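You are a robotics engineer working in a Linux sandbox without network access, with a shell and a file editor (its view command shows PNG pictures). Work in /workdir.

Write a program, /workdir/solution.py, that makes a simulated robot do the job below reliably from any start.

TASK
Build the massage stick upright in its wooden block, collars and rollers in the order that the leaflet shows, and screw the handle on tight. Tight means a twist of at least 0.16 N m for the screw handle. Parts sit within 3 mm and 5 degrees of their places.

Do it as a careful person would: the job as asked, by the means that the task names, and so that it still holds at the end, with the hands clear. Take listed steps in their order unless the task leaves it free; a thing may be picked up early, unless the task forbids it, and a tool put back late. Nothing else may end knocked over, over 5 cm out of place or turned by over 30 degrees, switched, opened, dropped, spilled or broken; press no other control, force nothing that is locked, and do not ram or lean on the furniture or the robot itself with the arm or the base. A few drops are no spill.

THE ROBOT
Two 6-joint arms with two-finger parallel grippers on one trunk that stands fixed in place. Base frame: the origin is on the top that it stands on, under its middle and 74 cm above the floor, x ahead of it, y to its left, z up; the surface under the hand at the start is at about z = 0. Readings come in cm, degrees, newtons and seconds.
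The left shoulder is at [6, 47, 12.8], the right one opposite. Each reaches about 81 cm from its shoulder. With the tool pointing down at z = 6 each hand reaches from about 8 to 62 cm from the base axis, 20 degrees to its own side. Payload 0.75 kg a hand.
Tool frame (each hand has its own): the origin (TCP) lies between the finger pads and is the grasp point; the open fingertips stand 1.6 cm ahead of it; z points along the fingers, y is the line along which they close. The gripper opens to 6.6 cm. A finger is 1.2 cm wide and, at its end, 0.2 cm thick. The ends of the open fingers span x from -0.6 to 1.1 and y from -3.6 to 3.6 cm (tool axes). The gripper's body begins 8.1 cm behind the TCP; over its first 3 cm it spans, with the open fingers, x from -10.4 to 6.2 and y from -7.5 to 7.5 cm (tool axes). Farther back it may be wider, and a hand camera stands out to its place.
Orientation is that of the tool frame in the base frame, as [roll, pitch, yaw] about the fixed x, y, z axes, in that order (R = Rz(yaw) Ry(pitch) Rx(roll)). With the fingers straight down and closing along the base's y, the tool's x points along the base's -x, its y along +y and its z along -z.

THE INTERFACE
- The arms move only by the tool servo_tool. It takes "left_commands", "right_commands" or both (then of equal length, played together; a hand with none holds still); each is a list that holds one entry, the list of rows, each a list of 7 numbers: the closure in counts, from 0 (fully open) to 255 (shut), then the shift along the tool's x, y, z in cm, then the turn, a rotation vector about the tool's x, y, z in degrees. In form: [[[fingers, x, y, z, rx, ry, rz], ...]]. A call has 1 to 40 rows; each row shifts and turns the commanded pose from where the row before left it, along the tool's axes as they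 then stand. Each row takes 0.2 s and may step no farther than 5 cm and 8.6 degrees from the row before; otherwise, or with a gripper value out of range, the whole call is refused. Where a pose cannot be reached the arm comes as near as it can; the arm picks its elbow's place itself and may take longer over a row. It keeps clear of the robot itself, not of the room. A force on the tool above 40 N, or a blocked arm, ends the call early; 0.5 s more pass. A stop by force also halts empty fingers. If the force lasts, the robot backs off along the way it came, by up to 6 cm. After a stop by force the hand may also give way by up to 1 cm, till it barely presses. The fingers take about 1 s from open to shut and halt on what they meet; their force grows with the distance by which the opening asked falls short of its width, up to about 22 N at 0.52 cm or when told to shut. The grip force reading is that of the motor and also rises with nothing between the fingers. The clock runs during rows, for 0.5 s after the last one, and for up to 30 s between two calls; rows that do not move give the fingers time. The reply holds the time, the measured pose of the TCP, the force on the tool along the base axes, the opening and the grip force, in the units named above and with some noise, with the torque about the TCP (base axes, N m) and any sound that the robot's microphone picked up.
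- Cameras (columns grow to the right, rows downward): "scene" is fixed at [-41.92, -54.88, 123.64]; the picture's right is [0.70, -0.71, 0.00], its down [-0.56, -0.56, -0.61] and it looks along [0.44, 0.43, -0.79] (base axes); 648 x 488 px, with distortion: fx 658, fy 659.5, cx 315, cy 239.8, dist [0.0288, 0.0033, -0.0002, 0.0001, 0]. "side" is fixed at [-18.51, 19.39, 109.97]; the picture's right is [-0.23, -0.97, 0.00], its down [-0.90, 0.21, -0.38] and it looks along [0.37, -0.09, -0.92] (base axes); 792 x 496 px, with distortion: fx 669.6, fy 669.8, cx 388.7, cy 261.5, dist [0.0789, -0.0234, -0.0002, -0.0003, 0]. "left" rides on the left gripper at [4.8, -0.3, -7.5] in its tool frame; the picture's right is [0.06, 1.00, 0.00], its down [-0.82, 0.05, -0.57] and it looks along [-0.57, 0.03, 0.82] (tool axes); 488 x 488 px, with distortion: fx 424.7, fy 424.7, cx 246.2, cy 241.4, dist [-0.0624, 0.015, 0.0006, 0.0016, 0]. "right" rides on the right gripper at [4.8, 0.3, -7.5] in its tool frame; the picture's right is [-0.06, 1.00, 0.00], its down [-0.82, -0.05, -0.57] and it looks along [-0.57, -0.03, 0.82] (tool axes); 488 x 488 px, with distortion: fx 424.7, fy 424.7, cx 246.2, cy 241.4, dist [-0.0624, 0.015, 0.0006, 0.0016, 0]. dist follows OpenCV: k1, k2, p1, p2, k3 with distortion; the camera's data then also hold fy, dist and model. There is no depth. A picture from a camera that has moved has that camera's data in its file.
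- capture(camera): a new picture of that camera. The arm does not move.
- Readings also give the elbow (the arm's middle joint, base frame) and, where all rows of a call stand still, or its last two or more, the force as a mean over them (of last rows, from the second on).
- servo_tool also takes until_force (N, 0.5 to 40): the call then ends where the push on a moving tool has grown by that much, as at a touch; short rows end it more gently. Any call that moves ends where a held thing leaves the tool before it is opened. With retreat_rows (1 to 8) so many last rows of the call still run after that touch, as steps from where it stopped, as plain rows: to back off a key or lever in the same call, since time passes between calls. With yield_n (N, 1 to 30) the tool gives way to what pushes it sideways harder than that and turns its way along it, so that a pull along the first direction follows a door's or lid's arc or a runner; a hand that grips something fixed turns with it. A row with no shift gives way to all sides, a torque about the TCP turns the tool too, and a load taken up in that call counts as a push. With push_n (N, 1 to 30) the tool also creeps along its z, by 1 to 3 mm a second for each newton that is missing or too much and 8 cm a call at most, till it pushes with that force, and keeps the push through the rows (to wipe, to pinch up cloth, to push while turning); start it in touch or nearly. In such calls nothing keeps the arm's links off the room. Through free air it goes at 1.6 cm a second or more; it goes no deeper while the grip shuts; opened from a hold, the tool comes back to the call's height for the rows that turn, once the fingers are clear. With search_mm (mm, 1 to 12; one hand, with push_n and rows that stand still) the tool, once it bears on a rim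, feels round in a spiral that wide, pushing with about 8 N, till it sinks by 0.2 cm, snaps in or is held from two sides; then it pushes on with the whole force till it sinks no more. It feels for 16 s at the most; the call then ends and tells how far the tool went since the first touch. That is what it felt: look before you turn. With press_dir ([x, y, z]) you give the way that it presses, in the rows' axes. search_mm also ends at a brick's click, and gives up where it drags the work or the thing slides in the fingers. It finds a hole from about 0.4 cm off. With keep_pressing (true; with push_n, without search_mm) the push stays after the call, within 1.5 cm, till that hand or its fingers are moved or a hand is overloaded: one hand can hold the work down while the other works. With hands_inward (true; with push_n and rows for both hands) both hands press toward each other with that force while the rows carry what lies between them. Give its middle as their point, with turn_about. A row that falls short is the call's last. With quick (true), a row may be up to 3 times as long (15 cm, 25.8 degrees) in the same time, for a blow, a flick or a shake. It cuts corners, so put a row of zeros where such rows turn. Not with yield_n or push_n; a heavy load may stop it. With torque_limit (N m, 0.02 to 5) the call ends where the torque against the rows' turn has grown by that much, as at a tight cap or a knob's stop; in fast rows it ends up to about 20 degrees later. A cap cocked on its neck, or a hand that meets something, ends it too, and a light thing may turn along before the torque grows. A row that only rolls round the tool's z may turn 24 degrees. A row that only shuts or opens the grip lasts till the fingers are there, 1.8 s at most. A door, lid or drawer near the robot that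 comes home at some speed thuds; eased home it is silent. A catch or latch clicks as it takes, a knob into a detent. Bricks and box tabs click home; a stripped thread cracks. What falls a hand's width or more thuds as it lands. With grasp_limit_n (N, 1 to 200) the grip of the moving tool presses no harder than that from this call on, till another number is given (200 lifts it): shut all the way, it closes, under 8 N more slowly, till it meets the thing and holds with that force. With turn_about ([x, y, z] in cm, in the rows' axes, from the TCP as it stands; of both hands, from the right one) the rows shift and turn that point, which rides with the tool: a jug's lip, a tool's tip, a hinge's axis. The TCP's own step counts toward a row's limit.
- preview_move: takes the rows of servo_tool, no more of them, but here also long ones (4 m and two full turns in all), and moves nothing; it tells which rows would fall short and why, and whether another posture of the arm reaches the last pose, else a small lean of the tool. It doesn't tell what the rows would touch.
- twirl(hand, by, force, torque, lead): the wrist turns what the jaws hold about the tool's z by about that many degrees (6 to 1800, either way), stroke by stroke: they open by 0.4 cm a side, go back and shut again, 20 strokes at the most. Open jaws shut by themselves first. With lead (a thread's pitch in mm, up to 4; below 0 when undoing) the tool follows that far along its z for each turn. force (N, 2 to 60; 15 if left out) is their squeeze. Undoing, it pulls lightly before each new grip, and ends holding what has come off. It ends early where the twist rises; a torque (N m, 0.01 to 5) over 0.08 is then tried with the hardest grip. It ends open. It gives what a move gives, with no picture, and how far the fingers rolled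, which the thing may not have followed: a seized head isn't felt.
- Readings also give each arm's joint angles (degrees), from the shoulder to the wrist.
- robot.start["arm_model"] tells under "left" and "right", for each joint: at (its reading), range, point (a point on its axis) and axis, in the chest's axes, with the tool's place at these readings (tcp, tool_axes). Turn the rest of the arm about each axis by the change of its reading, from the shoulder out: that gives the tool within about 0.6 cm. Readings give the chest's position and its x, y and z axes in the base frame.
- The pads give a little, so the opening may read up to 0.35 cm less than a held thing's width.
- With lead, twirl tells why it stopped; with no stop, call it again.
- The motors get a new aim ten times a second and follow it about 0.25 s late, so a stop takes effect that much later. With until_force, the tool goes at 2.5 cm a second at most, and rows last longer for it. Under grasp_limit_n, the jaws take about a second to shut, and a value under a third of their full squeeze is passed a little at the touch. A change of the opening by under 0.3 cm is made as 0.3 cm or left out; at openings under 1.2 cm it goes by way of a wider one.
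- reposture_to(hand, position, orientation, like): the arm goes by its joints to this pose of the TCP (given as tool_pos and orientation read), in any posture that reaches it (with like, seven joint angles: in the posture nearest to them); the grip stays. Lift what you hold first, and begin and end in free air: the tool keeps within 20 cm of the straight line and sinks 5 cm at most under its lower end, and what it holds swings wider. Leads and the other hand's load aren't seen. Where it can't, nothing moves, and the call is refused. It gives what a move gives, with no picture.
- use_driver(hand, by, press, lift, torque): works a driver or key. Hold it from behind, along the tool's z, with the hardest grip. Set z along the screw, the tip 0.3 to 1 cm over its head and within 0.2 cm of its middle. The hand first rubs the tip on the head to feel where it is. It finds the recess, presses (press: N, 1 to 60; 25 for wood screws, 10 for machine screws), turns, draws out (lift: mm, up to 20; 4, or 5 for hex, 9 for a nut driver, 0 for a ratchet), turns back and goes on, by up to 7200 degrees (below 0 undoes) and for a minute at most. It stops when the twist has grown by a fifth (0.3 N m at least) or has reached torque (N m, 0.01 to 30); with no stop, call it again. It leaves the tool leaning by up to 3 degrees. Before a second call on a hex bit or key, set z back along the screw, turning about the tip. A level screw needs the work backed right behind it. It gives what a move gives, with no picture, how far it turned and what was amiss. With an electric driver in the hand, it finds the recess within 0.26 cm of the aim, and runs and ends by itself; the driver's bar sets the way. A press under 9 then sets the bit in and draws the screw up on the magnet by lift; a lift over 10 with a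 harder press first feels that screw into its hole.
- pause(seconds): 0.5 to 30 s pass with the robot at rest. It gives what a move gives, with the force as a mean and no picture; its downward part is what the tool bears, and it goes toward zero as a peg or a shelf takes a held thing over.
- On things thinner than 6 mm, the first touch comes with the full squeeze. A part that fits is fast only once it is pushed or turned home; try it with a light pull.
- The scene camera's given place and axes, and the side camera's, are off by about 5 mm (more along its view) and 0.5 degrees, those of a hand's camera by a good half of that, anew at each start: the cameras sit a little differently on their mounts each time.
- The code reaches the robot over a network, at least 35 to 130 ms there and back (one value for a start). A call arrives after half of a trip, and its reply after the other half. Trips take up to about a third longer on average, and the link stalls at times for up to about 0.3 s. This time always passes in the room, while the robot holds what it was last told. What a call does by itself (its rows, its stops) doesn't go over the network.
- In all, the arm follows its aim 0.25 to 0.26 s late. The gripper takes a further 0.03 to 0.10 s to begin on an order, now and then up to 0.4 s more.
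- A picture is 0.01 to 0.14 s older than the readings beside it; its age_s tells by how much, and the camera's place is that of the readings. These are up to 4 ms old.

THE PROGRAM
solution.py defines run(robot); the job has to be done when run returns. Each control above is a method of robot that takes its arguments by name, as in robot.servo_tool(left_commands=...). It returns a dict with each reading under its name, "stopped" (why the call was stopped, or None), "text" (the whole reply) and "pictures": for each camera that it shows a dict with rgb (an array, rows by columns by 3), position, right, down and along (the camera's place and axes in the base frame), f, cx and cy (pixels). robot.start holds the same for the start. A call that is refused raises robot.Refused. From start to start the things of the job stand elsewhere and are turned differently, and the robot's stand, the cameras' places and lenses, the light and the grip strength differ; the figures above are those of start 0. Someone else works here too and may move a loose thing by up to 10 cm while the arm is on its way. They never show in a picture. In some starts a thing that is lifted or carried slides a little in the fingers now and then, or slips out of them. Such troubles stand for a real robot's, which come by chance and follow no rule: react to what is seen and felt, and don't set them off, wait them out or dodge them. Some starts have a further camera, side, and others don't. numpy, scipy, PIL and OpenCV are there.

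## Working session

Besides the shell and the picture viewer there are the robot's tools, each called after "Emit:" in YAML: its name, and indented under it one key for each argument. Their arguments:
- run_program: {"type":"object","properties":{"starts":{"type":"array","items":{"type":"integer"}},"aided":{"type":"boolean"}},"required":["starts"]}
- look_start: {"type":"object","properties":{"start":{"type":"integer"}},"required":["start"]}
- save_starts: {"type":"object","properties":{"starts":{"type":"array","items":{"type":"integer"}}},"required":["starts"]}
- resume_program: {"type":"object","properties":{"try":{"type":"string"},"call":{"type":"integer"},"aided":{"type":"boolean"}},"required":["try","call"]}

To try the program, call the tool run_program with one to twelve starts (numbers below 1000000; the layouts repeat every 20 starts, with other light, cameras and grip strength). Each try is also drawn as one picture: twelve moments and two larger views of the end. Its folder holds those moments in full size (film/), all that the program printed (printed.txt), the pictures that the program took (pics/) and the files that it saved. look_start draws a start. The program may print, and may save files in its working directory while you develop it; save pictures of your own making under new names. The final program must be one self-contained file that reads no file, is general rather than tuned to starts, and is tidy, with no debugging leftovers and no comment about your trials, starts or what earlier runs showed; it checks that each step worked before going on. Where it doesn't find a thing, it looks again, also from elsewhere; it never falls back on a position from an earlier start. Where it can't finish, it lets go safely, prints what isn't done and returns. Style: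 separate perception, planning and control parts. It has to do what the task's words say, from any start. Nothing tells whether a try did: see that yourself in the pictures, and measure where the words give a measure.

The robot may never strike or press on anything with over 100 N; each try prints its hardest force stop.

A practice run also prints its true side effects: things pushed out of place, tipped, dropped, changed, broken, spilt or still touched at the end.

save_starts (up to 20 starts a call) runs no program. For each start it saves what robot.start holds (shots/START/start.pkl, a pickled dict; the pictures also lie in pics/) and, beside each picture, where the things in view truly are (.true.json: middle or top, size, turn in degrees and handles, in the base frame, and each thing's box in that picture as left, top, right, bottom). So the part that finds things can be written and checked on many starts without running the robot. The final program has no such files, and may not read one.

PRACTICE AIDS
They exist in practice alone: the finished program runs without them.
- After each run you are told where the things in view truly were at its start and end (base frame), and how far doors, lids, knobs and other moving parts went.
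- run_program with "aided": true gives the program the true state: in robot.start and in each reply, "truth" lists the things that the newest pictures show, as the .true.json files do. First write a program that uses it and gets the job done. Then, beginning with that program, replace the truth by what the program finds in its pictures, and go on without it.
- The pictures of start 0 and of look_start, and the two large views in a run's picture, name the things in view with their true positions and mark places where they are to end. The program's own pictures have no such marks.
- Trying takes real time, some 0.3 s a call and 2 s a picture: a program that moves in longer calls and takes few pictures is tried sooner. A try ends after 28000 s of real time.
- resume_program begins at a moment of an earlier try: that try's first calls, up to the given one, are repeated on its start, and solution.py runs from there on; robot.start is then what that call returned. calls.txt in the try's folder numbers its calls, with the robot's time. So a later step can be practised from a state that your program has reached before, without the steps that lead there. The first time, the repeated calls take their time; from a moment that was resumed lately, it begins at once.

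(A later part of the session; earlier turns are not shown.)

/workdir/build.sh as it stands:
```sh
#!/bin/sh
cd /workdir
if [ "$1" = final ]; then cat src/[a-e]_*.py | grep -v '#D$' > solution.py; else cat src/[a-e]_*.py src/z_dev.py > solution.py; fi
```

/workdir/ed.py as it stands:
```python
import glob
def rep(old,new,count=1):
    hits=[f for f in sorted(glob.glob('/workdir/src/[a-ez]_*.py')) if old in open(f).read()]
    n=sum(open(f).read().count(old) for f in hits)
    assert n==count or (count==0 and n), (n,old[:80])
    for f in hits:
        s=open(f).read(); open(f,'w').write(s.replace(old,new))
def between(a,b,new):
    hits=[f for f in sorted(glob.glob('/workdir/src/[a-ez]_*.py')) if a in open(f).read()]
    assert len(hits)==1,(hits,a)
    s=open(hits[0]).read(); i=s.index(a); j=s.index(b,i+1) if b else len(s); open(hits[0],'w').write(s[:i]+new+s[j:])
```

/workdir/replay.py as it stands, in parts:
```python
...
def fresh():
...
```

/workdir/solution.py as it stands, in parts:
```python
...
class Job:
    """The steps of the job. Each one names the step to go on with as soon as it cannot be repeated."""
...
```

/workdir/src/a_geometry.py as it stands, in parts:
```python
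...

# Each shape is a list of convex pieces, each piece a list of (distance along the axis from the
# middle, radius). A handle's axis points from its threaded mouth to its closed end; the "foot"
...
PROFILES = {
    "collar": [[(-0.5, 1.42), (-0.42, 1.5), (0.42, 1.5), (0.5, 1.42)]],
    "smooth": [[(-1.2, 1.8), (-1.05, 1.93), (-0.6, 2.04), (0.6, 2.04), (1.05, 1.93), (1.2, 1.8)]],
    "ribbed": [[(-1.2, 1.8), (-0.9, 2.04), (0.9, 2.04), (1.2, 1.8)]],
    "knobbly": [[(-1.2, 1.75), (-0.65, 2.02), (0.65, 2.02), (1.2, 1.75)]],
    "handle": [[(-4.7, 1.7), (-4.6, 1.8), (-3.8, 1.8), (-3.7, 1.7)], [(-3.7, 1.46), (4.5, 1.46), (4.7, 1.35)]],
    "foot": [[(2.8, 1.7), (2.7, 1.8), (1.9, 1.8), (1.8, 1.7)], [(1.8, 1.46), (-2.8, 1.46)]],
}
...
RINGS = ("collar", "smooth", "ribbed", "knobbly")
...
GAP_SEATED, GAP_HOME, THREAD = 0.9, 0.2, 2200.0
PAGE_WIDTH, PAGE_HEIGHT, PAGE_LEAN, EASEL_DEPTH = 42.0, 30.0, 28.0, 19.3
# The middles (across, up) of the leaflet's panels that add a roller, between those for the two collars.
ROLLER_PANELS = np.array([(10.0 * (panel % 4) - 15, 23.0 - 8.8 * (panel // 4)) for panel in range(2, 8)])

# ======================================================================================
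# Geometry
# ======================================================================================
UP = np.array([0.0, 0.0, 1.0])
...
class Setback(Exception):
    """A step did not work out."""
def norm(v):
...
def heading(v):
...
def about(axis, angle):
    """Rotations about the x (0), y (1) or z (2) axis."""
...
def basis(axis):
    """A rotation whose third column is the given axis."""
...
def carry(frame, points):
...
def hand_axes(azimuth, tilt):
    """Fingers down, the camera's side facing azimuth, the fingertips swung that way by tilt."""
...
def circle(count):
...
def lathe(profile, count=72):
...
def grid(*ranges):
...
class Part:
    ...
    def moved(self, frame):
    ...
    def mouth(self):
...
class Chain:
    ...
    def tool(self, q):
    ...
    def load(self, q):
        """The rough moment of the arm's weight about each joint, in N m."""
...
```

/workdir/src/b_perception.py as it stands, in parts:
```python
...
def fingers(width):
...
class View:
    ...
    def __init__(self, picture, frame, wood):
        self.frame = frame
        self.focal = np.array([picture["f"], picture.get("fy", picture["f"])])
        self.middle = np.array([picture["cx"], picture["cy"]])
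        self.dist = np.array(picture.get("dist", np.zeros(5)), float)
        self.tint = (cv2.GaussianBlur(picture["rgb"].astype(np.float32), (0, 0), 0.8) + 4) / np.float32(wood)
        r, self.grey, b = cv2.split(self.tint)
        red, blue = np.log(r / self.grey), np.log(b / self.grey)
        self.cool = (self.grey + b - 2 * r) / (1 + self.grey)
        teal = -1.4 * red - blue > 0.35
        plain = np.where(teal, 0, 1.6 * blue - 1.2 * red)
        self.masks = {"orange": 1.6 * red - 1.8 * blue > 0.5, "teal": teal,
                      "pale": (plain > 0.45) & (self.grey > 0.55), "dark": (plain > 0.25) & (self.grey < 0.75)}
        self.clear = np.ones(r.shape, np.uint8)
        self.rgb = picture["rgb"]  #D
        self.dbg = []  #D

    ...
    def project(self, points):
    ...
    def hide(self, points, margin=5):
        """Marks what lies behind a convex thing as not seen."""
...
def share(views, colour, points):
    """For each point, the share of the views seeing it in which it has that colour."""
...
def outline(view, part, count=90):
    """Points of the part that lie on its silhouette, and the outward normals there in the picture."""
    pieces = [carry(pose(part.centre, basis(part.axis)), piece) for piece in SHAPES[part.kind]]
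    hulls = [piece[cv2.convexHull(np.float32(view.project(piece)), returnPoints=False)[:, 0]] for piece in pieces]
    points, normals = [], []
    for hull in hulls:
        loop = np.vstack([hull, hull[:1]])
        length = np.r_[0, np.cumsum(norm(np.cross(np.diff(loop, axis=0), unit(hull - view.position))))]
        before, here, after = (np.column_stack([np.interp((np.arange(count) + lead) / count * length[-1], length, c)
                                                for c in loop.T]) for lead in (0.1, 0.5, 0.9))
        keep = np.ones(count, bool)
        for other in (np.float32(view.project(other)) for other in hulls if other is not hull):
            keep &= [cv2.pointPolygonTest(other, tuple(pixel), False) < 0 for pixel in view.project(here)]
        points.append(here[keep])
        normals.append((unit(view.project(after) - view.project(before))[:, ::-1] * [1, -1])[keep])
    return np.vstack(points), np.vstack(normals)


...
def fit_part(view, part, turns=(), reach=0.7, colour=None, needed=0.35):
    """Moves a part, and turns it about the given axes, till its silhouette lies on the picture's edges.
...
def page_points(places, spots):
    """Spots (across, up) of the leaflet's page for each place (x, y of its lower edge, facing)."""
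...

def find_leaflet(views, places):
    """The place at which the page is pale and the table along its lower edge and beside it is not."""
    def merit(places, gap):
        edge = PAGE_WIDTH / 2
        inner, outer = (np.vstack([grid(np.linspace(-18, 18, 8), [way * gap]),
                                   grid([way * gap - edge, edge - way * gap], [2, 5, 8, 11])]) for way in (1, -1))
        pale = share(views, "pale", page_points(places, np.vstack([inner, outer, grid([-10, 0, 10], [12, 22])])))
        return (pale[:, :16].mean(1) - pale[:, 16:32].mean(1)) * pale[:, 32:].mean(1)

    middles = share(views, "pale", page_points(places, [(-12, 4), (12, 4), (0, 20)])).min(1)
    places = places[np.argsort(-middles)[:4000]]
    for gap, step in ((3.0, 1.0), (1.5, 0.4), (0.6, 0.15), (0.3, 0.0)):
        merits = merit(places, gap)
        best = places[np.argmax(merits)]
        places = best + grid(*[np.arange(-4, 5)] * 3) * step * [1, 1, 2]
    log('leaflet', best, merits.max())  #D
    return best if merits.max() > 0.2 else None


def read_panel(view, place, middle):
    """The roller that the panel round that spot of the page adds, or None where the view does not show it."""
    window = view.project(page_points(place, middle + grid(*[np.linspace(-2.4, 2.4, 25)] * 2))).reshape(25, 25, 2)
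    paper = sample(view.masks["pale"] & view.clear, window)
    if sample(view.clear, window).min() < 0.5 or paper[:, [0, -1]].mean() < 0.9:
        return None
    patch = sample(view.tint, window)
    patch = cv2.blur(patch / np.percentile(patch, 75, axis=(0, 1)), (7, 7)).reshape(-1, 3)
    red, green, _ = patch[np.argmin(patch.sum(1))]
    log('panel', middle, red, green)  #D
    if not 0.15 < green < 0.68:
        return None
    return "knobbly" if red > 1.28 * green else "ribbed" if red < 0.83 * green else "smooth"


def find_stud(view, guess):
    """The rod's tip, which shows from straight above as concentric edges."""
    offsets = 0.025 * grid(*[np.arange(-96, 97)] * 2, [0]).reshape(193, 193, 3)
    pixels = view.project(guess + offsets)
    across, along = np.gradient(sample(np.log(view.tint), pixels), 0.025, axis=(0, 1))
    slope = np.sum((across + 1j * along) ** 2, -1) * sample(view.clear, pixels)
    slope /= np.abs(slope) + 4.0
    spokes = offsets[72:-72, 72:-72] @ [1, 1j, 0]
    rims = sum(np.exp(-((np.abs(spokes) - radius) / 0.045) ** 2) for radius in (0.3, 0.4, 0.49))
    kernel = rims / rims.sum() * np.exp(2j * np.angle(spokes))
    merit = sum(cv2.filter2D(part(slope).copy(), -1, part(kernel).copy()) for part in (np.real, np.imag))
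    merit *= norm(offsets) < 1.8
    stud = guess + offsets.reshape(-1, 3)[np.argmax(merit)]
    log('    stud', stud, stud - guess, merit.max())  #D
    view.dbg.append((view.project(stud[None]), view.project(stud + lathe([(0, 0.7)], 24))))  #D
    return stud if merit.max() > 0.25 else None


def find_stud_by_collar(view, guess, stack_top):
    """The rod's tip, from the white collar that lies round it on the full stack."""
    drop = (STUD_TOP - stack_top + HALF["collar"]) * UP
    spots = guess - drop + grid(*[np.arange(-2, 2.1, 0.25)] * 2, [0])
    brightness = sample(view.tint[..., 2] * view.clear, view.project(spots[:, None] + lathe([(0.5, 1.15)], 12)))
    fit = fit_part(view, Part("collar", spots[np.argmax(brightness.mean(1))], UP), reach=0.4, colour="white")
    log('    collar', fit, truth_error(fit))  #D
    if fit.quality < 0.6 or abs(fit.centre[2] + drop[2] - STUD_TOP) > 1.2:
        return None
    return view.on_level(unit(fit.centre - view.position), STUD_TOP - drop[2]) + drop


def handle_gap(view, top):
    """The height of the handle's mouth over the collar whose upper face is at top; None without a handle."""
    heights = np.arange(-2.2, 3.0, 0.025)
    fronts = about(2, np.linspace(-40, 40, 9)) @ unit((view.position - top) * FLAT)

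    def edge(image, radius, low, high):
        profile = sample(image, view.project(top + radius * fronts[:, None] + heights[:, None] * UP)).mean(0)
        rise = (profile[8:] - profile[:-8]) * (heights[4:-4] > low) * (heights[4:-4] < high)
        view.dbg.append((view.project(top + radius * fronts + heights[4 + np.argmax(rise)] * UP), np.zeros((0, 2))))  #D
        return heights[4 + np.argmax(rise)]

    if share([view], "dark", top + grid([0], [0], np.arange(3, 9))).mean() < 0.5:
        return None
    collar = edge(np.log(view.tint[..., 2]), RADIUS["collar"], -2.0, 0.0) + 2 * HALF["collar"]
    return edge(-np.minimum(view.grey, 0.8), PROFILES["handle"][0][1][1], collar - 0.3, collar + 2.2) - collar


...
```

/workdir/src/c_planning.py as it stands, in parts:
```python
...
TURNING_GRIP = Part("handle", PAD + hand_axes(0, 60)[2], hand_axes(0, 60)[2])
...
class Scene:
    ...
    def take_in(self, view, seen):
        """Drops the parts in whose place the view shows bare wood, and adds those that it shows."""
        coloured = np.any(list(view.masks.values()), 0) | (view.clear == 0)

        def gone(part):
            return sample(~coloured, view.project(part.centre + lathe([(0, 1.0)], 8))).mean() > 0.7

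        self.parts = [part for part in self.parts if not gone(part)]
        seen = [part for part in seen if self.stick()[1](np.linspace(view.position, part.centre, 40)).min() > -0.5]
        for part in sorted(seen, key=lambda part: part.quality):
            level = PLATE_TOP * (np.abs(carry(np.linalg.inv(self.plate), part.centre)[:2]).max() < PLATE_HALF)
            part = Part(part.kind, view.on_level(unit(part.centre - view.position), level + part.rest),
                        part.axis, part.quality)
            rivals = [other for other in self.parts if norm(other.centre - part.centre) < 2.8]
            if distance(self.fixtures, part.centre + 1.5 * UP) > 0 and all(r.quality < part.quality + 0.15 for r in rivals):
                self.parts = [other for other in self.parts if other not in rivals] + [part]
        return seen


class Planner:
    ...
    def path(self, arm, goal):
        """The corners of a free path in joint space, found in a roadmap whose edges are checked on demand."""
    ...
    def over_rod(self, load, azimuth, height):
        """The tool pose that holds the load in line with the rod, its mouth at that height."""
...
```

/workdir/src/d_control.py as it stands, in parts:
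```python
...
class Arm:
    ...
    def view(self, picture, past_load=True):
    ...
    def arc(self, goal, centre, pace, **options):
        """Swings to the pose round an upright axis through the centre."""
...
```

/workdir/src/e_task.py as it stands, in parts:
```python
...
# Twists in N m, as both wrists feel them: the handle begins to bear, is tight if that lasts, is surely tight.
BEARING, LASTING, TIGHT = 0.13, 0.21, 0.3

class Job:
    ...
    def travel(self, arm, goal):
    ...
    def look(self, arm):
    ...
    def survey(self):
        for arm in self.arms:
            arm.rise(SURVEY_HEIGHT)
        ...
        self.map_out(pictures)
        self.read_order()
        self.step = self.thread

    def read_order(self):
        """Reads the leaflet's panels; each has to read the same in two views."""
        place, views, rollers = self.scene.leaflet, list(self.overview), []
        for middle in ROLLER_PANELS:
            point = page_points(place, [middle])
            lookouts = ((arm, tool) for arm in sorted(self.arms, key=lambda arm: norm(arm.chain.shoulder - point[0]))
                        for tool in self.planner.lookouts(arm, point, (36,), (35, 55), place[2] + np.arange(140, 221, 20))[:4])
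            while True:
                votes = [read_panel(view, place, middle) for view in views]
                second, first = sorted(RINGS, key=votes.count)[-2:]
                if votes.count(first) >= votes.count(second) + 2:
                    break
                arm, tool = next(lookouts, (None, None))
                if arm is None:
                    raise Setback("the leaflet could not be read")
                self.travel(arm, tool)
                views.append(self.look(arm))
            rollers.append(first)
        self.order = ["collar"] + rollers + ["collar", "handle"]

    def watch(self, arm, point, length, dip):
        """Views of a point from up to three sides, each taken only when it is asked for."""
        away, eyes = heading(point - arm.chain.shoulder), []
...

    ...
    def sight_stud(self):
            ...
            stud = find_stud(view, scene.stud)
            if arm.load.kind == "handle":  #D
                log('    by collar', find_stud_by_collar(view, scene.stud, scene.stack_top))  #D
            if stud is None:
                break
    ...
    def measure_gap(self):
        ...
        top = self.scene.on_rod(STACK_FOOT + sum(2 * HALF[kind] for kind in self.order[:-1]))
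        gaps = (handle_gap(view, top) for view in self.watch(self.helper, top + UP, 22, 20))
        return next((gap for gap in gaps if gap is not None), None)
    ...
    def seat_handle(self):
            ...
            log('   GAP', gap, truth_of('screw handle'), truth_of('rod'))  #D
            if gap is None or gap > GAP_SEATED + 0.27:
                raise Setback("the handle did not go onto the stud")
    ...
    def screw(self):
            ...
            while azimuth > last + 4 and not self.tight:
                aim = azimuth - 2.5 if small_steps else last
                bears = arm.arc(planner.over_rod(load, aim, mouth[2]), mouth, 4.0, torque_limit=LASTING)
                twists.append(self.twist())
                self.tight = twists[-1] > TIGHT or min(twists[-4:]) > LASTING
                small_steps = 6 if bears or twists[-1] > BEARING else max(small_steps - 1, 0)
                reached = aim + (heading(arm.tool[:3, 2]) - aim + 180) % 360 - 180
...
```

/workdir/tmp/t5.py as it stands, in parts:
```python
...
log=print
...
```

View /workdir/tmp/a.png

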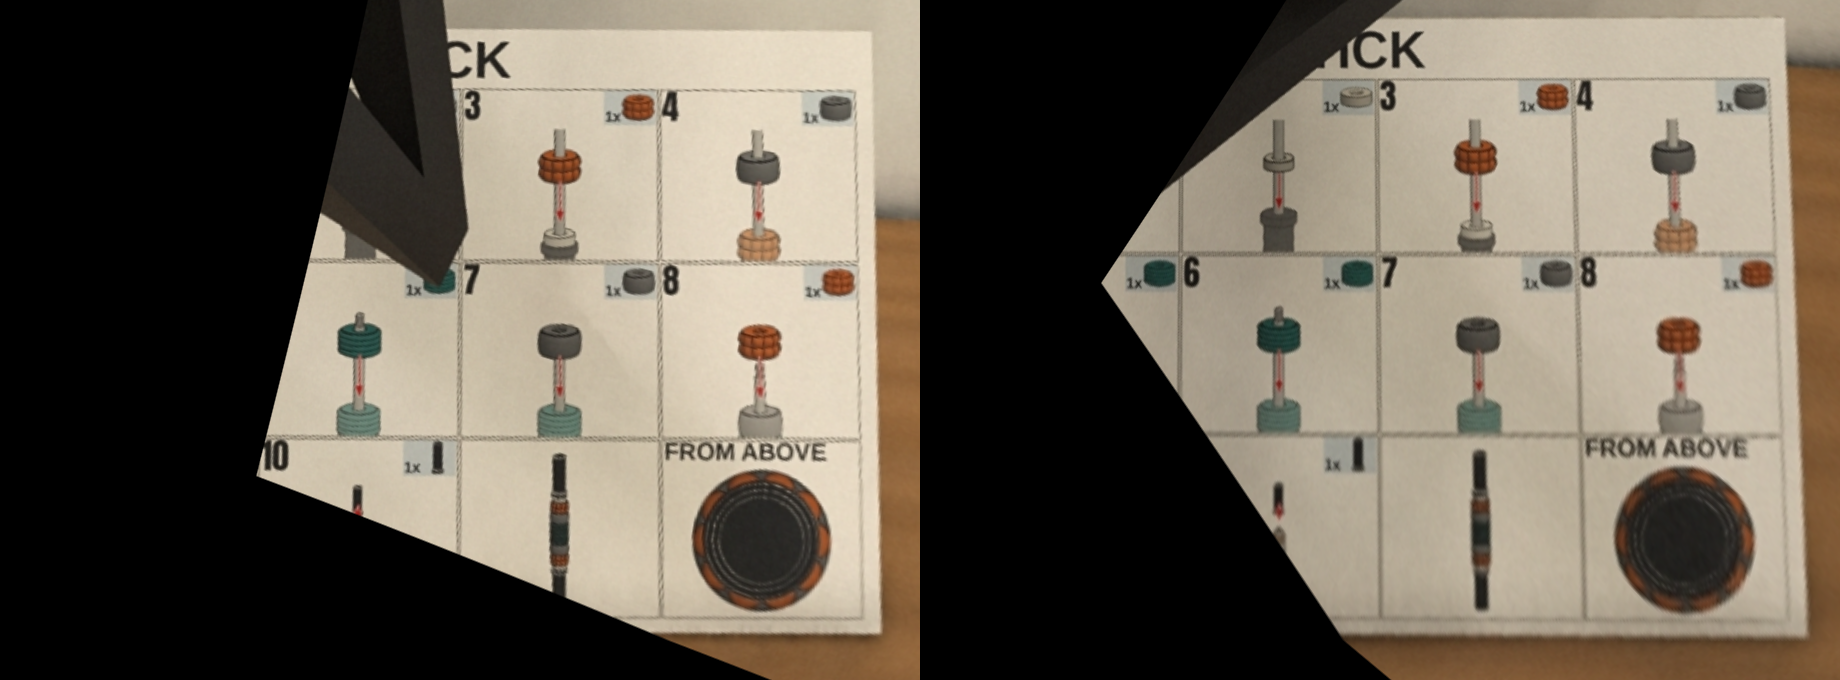

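```bash
cd /workdir && cat > tmp/u3.py <<'EOF'
import sys; sys.path.insert(0,'.')
from replay import *
G=fresh(); vw=view; globals().update(G)
D={r:pickle.load(open(f'tmp/{r}.pkl','rb')) for r in ('015_start3','015_start8')}
FL=[(-4.7, 1.7), (-4.6, 1.8), (-3.95, 1.8), (-3.85, 1.7)]
peaks=-2.93+1.25*np.arange(7)
models={'old':PROFILES['handle'],
 'r149':[FL,[(-3.85,1.49),(4.6,1.49),(4.7,1.4)]],
 'r148':[FL,[(-3.85,1.5),(4.6,1.46),(4.7,1.4)]],
 'thin':[[(-4.7, 1.7), (-4.6, 1.8), (-4.1, 1.8)],[(-4.1,1.49),(4.6,1.48),(4.7,1.4)]],
 'wavy':[FL]+[[(max(min(p+d,4.7),-3.85),1.46+0.04*np.cos(d/0.625*np.pi)) for d in (-.7,-.3,-.15,0,.15,.3,.7)] for p in peaks]}
ims=[]
for name,prof in models.items():
    G['SHAPES']['handle']=[lathe(p) for p in prof]; print(name)
    for r,ns in (('015_start3',(343,364)),('015_start8',(407,))):
        V,T=D[r]
        for n in ns:
            v=vw(G,{'VIEWS':V},n); t=[t for t in T[n] if 'screw' in t['name']][0]
            f=TURNING_GRIP.moved(v.tool)
            for k in range(2): v.dbg=[]; f=fit_part(v,f,basis(UP).T[:2])
            l=f.moved(np.linalg.inv(v.tool)); print('  ',n,f.centre-t['centre'],round(f.quality,2),'mouth in hand',hand_axes(0,60)@l.mouth,'lean',np.degrees(hand_axes(0,60)@l.axis)[:2])
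            if name in('r149','wavy') and n!=364:
                im=cv2.resize((255*(v.rgb[:,:,::-1]/255.)**.6).astype(np.uint8),None,fx=2,fy=2)
                for p in v.dbg[0][0]: cv2.circle(im,np.int32(2*p+.5),1,(0,0,255))
                for p in v.dbg[0][1]: cv2.circle(im,np.int32(2*p+.5),0,(0,255,0))
                ims.append(im[:680,240:760])
    for r,lo,hi in (('015_start3',390,550),('015_start8',433,690)):
        V,T=D[r]; E=[]
        for n in V:
            if lo<n<hi:
                v=vw(G,{'VIEWS':V},n); v.clear=v.clear.copy(); t=[t for t in T[n] if 'screw' in t['name']][0]
                for fg in fingers(2.95): v.hide(carry(v.tool,fg))
                f=fit_part(v,TURNING_GRIP.moved(v.tool),basis(UP).T[:2]); a=about(2,-heading(v.tool[:3,2]))
                E.append(np.r_[a@(f.centre-t['centre']),np.degrees(a@f.axis)[:2],f.quality])
        print('   regrips',np.mean(E,0),np.std(E,0))
cv2.imwrite('tmp/a.png',np.hstack(ims))
EOF
python3 tmp/u3.py
```

```text
old
   343 [-0.35  0.17 -0.48] 0.84 mouth in hand [ 0.71 -0.06 -4.03] lean [0.36 0.41]
   364 [-0.33  0.15 -0.3 ] 0.87 mouth in hand [ 0.62 -0.06 -3.95] lean [0.71 0.33]
   407 [-0.15  0.08 -0.07] 0.89 mouth in hand [ 0.44  0.01 -3.37] lean [ 1.86 -0.02]
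   regrips [ 0.31 -0.02 -0.25 -1.3   0.19  0.88] [0.04 0.03 0.36 0.57 0.26 0.05]
   regrips [ 0.11  0.03 -0.09 -0.53 -0.68  0.93] [0.05 0.04 0.21 0.63 0.25 0.04]
r149
   343 [-0.38  0.19 -0.43] 0.88 mouth in hand [ 0.69 -0.06 -3.98] lean [1.07 0.5 ]
   364 [-0.37  0.16 -0.23] 0.9 mouth in hand [ 0.59 -0.05 -3.87] lean [1.49 0.41]
   407 [-0.19  0.12  0.05] 0.86 mouth in hand [ 0.4   0.02 -3.24] lean [ 3.01 -0.07]
   regrips [ 0.36 -0.03 -0.26 -0.53  0.17  0.9 ] [0.03 0.03 0.17 0.42 0.23 0.03]
   regrips [ 0.16  0.03 -0.01  0.31 -0.84  0.92] [0.04 0.03 0.25 0.82 0.27 0.03]
r148
   343 [-0.35  0.16 -0.43] 0.87 mouth in hand [ 0.69 -0.07 -3.98] lean [0.42 0.49]
   364 [-0.17 -0.02 -0.36] 0.95 mouth in hand [ 0.65 -0.07 -3.99] lean [-2.42  1.35]
   407 [-0.16  0.09  0.03] 0.86 mouth in hand [ 0.41  0.02 -3.26] lean [ 2.41 -0.09]
   regrips [ 0.32 -0.02 -0.27 -1.14  0.21  0.9 ] [0.03 0.03 0.18 0.44 0.21 0.04]
   regrips [ 0.11  0.03  0.   -0.24 -0.8   0.92] [0.05 0.03 0.2  0.64 0.27 0.03]
thin
   343 [-0.37  0.18 -0.3 ] 0.89 mouth in hand [ 0.66 -0.06 -3.85] lean [1.27 0.41]
   364 [-0.18 -0.02 -0.21] 0.93 mouth in hand [ 0.62 -0.07 -3.84] lean [-1.89  1.38]
   407 [-0.17  0.1   0.15] 0.86 mouth in hand [ 0.38  0.01 -3.15] lean [ 2.97 -0.06]
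   regrips [ 0.34 -0.02 -0.21 -0.67  0.17  0.9 ] [0.03 0.03 0.17 0.46 0.23 0.04]
   regrips [ 0.14  0.03  0.07  0.31 -0.83  0.91] [0.04 0.03 0.24 0.54 0.28 0.02]
wavy
   343 [-0.35  0.16 -0.1 ] 0.91 mouth in hand [ 0.6  -0.04 -3.64] lean [1.6 0.3]
   364 [-0.34  0.14 -0.01] 0.86 mouth in hand [ 0.54 -0.05 -3.65] lean [1.74 0.33]
   407 [-0.18  0.11 -0.11] 0.91 mouth in hand [ 0.44  0.01 -3.41] lean [ 2.25 -0.02]
   regrips [ 0.31 -0.02  0.04 -0.36  0.13  0.89] [0.03 0.03 0.12 0.34 0.26 0.03]
   regrips [ 0.14  0.03 -0.12 -0.2  -0.83  0.95] [0.04 0.03 0.18 0.39 0.25 0.03]
```

View /workdir/tmp/a.png

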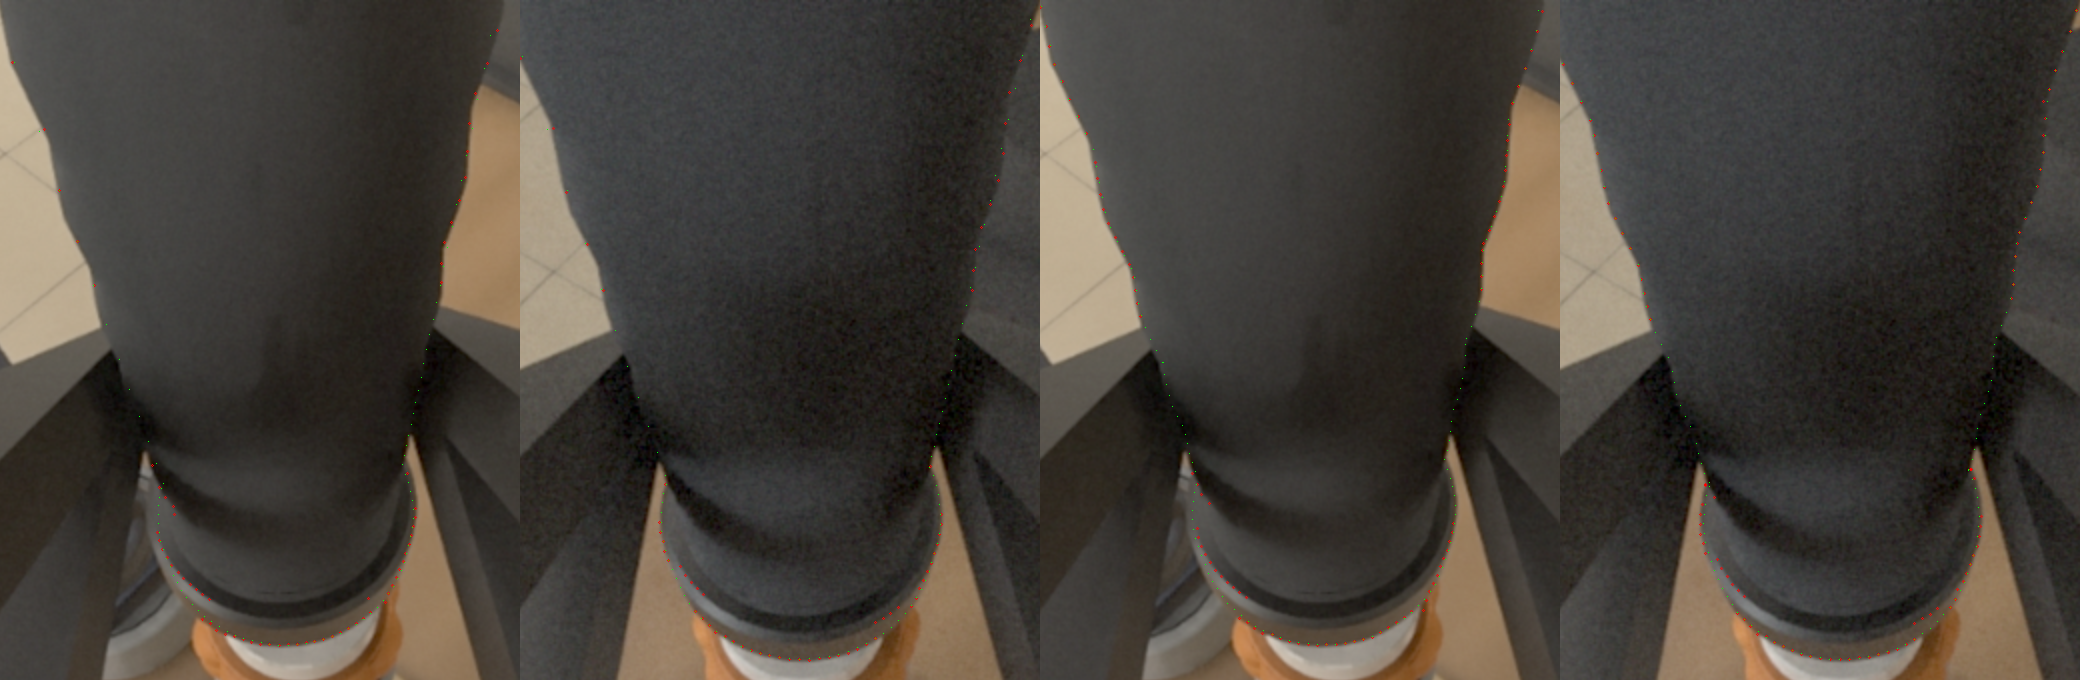

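```bash
cd /workdir && grep -h panel runs/015_start3/log.txt runs/014_start3/printed.txt | awk '{print $(NF-1),$NF}' | sort -k2 -n | uniq | tr '\n' ';'; cat > tmp/e2.py <<'EOF'
import sys; sys.path.insert(0,'/workdir')
from ed import *
between('    "handle": [[(-4.7','    "foot": [[','''    "handle": [[(-4.7, 1.7), (-4.6, FLANGE), (-3.95, FLANGE), (-3.85, 1.7)]] + [
        [(min(bulge + d, 4.7), 1.46 + 0.04 * np.cos(5 * d)) for d in (-0.7, -0.3, -0.15, 0, 0.15, 0.3, 0.7)]
        for bulge in np.arange(-2.93, 4.7, 1.25)],
''')
rep("[[(2.8, 1.7), (2.7, 1.8), (1.9, 1.8), (1.8, 1.7)]","[[(2.8, 1.7), (2.7, FLANGE), (2.05, FLANGE), (1.95, 1.7)]")
rep("[(1.8, 1.46), (-2.8, 1.46)]]","[(1.95, 1.47), (-2.8, 1.47)]]")
rep('''# Each shape is a list''','''FLANGE = 1.8
# Each shape is a list''')
rep('''for panel in range(2, 8)])
''','''for panel in range(2, 8)])
# The dark disc in the leaflet's last panel.
DISC, DISC_RADIUS = np.array([15.1, 5.0]), 3.5
''')
rep('''        self.clear = np.ones(r.shape, np.uint8)
''','''        self.masks["wood"] = ~np.any(list(self.masks.values()), 0)
        self.clear = np.ones(r.shape, np.uint8)
''')
between('''        coloured = np.any(list(view''','        self.parts = [part for part in self.parts if not gone','''        def gone(part):
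            return share([view], "wood", part.centre + lathe([(0, 1.0)], 8)).mean() > 0.54

''')
rep('''        keep = np.ones(count, bool)
        for other in (np.float32(view.project(other)) for other in hulls if other is not hull):
            keep &= [cv2.pointPolygonTest(other, tuple(pixel), False) < 0 for pixel in view.project(here)]
''','''        keep, pixels = np.ones(count, bool), view.project(here) @ [1, 1j]
        for other, corners in zip(hulls, polygons):
            if other is not hull:
                keep &= np.imag((pixels[:, None] - corners) * np.conj(np.roll(corners, -1) - corners)).min(1) < 0
''')
rep('''    points, normals = [], []
    for hull in hulls:''','''    polygons, points, normals = [view.project(hull) @ [1, 1j] for hull in hulls], [], []
    for hull in hulls:''')
between('def find_leaflet','def read_panel','''def disc_merit(views, places, gap=0.6):
    dark = share(views, "dark", page_points(places, DISC + max(0.85 * DISC_RADIUS - gap, 0.5) * circle(10)))
    pale = share(views, "pale", page_points(places, DISC + (DISC_RADIUS + min(gap, 1.2)) * circle(10)))
    return np.mean(dark * pale, -1)


def find_leaflet(views, places):
    """The place at which the page's pale edge borders on wood and its dark disc on pale paper."""
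    def merit(places, gap):
        edge = PAGE_WIDTH / 2
        inner, outer = (np.vstack([grid(np.linspace(-18, 18, 8), [way * gap]),
                                   grid([way * gap - edge, edge - way * gap], [2, 5, 8, 11])]) for way in (1, -1))
        pale = share(views, "pale", page_points(places, np.vstack([inner, grid([-10, 0, 10], [12, 22])])))
        rim = pale[:, :16] * share(views, "wood", page_points(places, outer))
        return (rim.mean(1) + 0.5 * disc_merit(views, places, gap)) * pale[:, 16:].mean(1)

    middles = share(views, "pale", page_points(places, [(-12, 4), (8, 4), (-9, 14), (0, 14), (9, 14)])).mean(1)
    places = places[np.argsort(-middles)[:4000]]
    for gap, step in ((3.0, 1.0), (1.5, 0.4), (0.6, 0.15), (0.3, 0.0)):
        merits = merit(places, gap)
        best = places[np.argmax(merits)]
        places = best + grid(*[np.arange(-4, 5)] * 3) * step * [1, 1, 2]
    log('leaflet', best, merits.max(), disc_merit(views, best))  #D
    return best if merits.max() > 0.15 else None


''')
rep("if not 0.15 < green < 0.68:","if not 0.12 < green < 0.58:")
rep('''def find_stud(view, guess):''','''def read_roller(views, place, middle):
    """The roller that a panel adds, if that reading leads by two views."""
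    votes = [read_panel(view, place, middle) for view in views]
    second, first = sorted(RINGS, key=votes.count)[-2:]
    return first if votes.count(first) >= votes.count(second) + 2 else None


def find_stud(view, guess):''')
between('def find_stud_by_collar','def handle_gap','')
rep('''            if arm.load.kind == "handle":  #D
                log('    by collar', find_stud_by_collar(view, scene.stud, scene.stack_top))  #D
''','')
between('    def read_order','    def watch','''    def read_order(self):
        """Reads the leaflet's panels, and goes closer to those that have not been seen well."""
        scene, views, eyes = self.scene, list(self.overview), []
        for _ in range(12):
            place = scene.leaflet
            rollers = [read_roller(views, place, middle) for middle in ROLLER_PANELS]
            wanted = [DISC] if disc_merit(views, place) < 0.35 else ROLLER_PANELS[[not kind for kind in rollers]]
            if not len(wanted):
                return ["collar"] + rollers + ["collar", "handle"]
            point, azimuths = page_points(place, wanted[:1]), place[2] + np.arange(140, 221, 20)
            lookouts = [(arm, tool) for arm in sorted(self.arms, key=lambda arm: norm(arm.chain.shoulder - point[0]))
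                        for tool in self.planner.lookouts(arm, point, (36,), (35, 55), azimuths)
                        if all(norm(tool[:3, 3] - eye) > 3 for eye in eyes)]
            for arm, tool in lookouts[:1]:
                eyes.append(tool[:3, 3])
                self.travel(arm, tool)
                views.append(self.look(arm))
                better = find_leaflet(views, place + grid(range(-4, 5, 2), range(-12, 13, 2), (-6, 0, 6)))
                scene.leaflet = place if better is None else better
        raise Setback("the leaflet could not be read")

''')
rep('''        self.read_order()
        self.step = self.thread''','''        self.order, self.step = self.read_order(), self.thread
        log('ORDER', ''.join(k[0] for k in self.order))  #D''')
rep("fronts = about(2, np.linspace(-40, 40, 9)) @","fronts = about(2, np.array([-32, -27, -22, -17, 17, 22, 27, 32])) @")
rep('''edge(-np.minimum(view.grey, 0.8), PROFILES["handle"][0][1][1], collar''','''edge(-np.log(np.clip(view.grey, 0.3, 1.2)), FLANGE, collar''')
rep("self.watch(self.helper, top + UP, 22, 20))","self.watch(self.helper, top + UP, 20, 29))")
rep("gap > GAP_SEATED + 0.27","gap > GAP_SEATED + 0.23")
rep('''                aim = azimuth - 2.5 if small_steps else last
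                bears = arm.arc(planner.over_rod(load, aim, mouth[2]), mouth, 4.0, torque_limit=LASTING)
''','''                aim, guard = (azimuth - 3, {}) if small_steps else (last, {"torque_limit": LASTING})
                pace = 7.0 if turned < 0.8 * THREAD else 3.5
                bears = arm.arc(planner.over_rod(load, aim, mouth[2]), mouth, pace, **guard)
''')
rep("BEARING, LASTING, TIGHT = 0.13, 0.21, 0.3","BEARING, LASTING, TIGHT = 0.13, 0.21, 0.32")
rep("self.tight = twists[-1] > TIGHT or min(twists[-4:]) > LASTING","self.tight = not bears and (twists[-1] > TIGHT or min(twists[-7:]) > LASTING)")
rep("small_steps = 6 if bears","small_steps = 8 if bears")
EOF
python3 tmp/e2.py && ./build.sh && cat tmp/t5.py | head -30
```

```text
0.57 0.34;0.58 0.34;0.6 0.35;0.60 0.35;0.6 0.36;0.60 0.36;0.6 0.37;0.61 0.37;0.26 0.4;0.26 0.40;0.4 0.4;0.26 0.41;0.27 0.41;0.41 0.41;0.27 0.42;0.28 0.42;0.42 0.42;0.43 0.43;0.44 0.44;0.45 0.45;0.46 0.45;import sys,time; sys.path.insert(0,'.')
from lib import *
np.set_printoptions(suppress=True,linewidth=170,precision=2)
log=print
exec(open('src/a_geometry.py').read()+open('src/b_perception.py').read())
def cam(p): return pose(p['position'],Rotation.from_matrix(np.column_stack([p[k] for k in('right','down','along')])).as_matrix())
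for s in [1,6,12,18]:
    t0=time.time()
    st,T=load(s); S=pickle.load(open(f'runs/011_start{s}/survey.pkl','rb')); cs=[]; V=[]
    for h in ('left','right'):
        C=Chain(st['arm_model'][h],st['chest position']); M=np.linalg.inv(pose(st[h+'_tool_pos'],Rotation.from_euler('xyz',st[h+'_orientation'],True).as_matrix()))@cam(st['pictures'][h])
        c=Calibration(C,M); cs.append(c); P=[o['pictures'][h] for hh,q,p,R,o in S if hh==h]; w=wood_colour(P[:8])
        reads=[C.solve(cam(p)@np.linalg.inv(M)) for p in P]; vs=[View(p,c.camera(r),w) for p,r in zip(P,reads)]
        tips=find_fingertips(vs[:8]); c.tip_rays=vs[0].rays(tips)@vs[0].frame[:3,:3]
        def f(x): c.errors=x; return c.own_misfit()
        c.errors=least_squares(f,c.errors).x; print(h,w,tips.ravel(),c.errors[12:])
        for v,r in zip(vs,reads):
            v.frame=c.camera(r)
            for fg in fingers(OPEN): v.hide(carry(C.tool(c.true(r)),fg))
            parts=find_parts(v,tolerance=.15); c.note(r,v,parts); V.append((c,r,v))
    t1=time.time()
    calibrate(cs,(0,4,2.5,1.2)); t2=time.time()
    err={}
    for c,r,v in V:
        v.frame=c.camera(r)
        for p in find_parts(v):
            t=min((t for t in T if p.kind in t['name']),key=lambda t:norm(p.centre-t['centre'])); e=laid_down(v,p).centre-t['centre']
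            if norm(e)>1 or (p.kind!='handle' and not p.upright): print('  FALSE',p,e)
            else: err.setdefault((p.kind,tuple(t['centre'])),[]).append(np.r_[e[:2],p.quality])
    for k,e in err.items(): print('  ',k,len(e),np.mean(e,0),np.std(e,0))
```

```bash
cd /workdir && python3 tmp/u3.py 2>&1 | tail -6 && cat >> solution.py <<'EOF'
def _stop(self): self.step = None
Job.thread = _stop
Job.withdraw = lambda self: None
EOF
```

```text
wavy
   343 [-0.35  0.16 -0.1 ] 0.91 mouth in hand [ 0.6  -0.04 -3.64] lean [1.6 0.3]
   364 [-0.34  0.14 -0.01] 0.86 mouth in hand [ 0.54 -0.05 -3.65] lean [1.74 0.33]
   407 [-0.18  0.11 -0.11] 0.91 mouth in hand [ 0.44  0.01 -3.41] lean [ 2.25 -0.02]
   regrips [ 0.31 -0.02  0.04 -0.36  0.13  0.89] [0.03 0.03 0.12 0.34 0.26 0.03]
   regrips [ 0.14  0.03 -0.12 -0.2  -0.83  0.95] [0.04 0.03 0.18 0.39 0.25 0.03]
```

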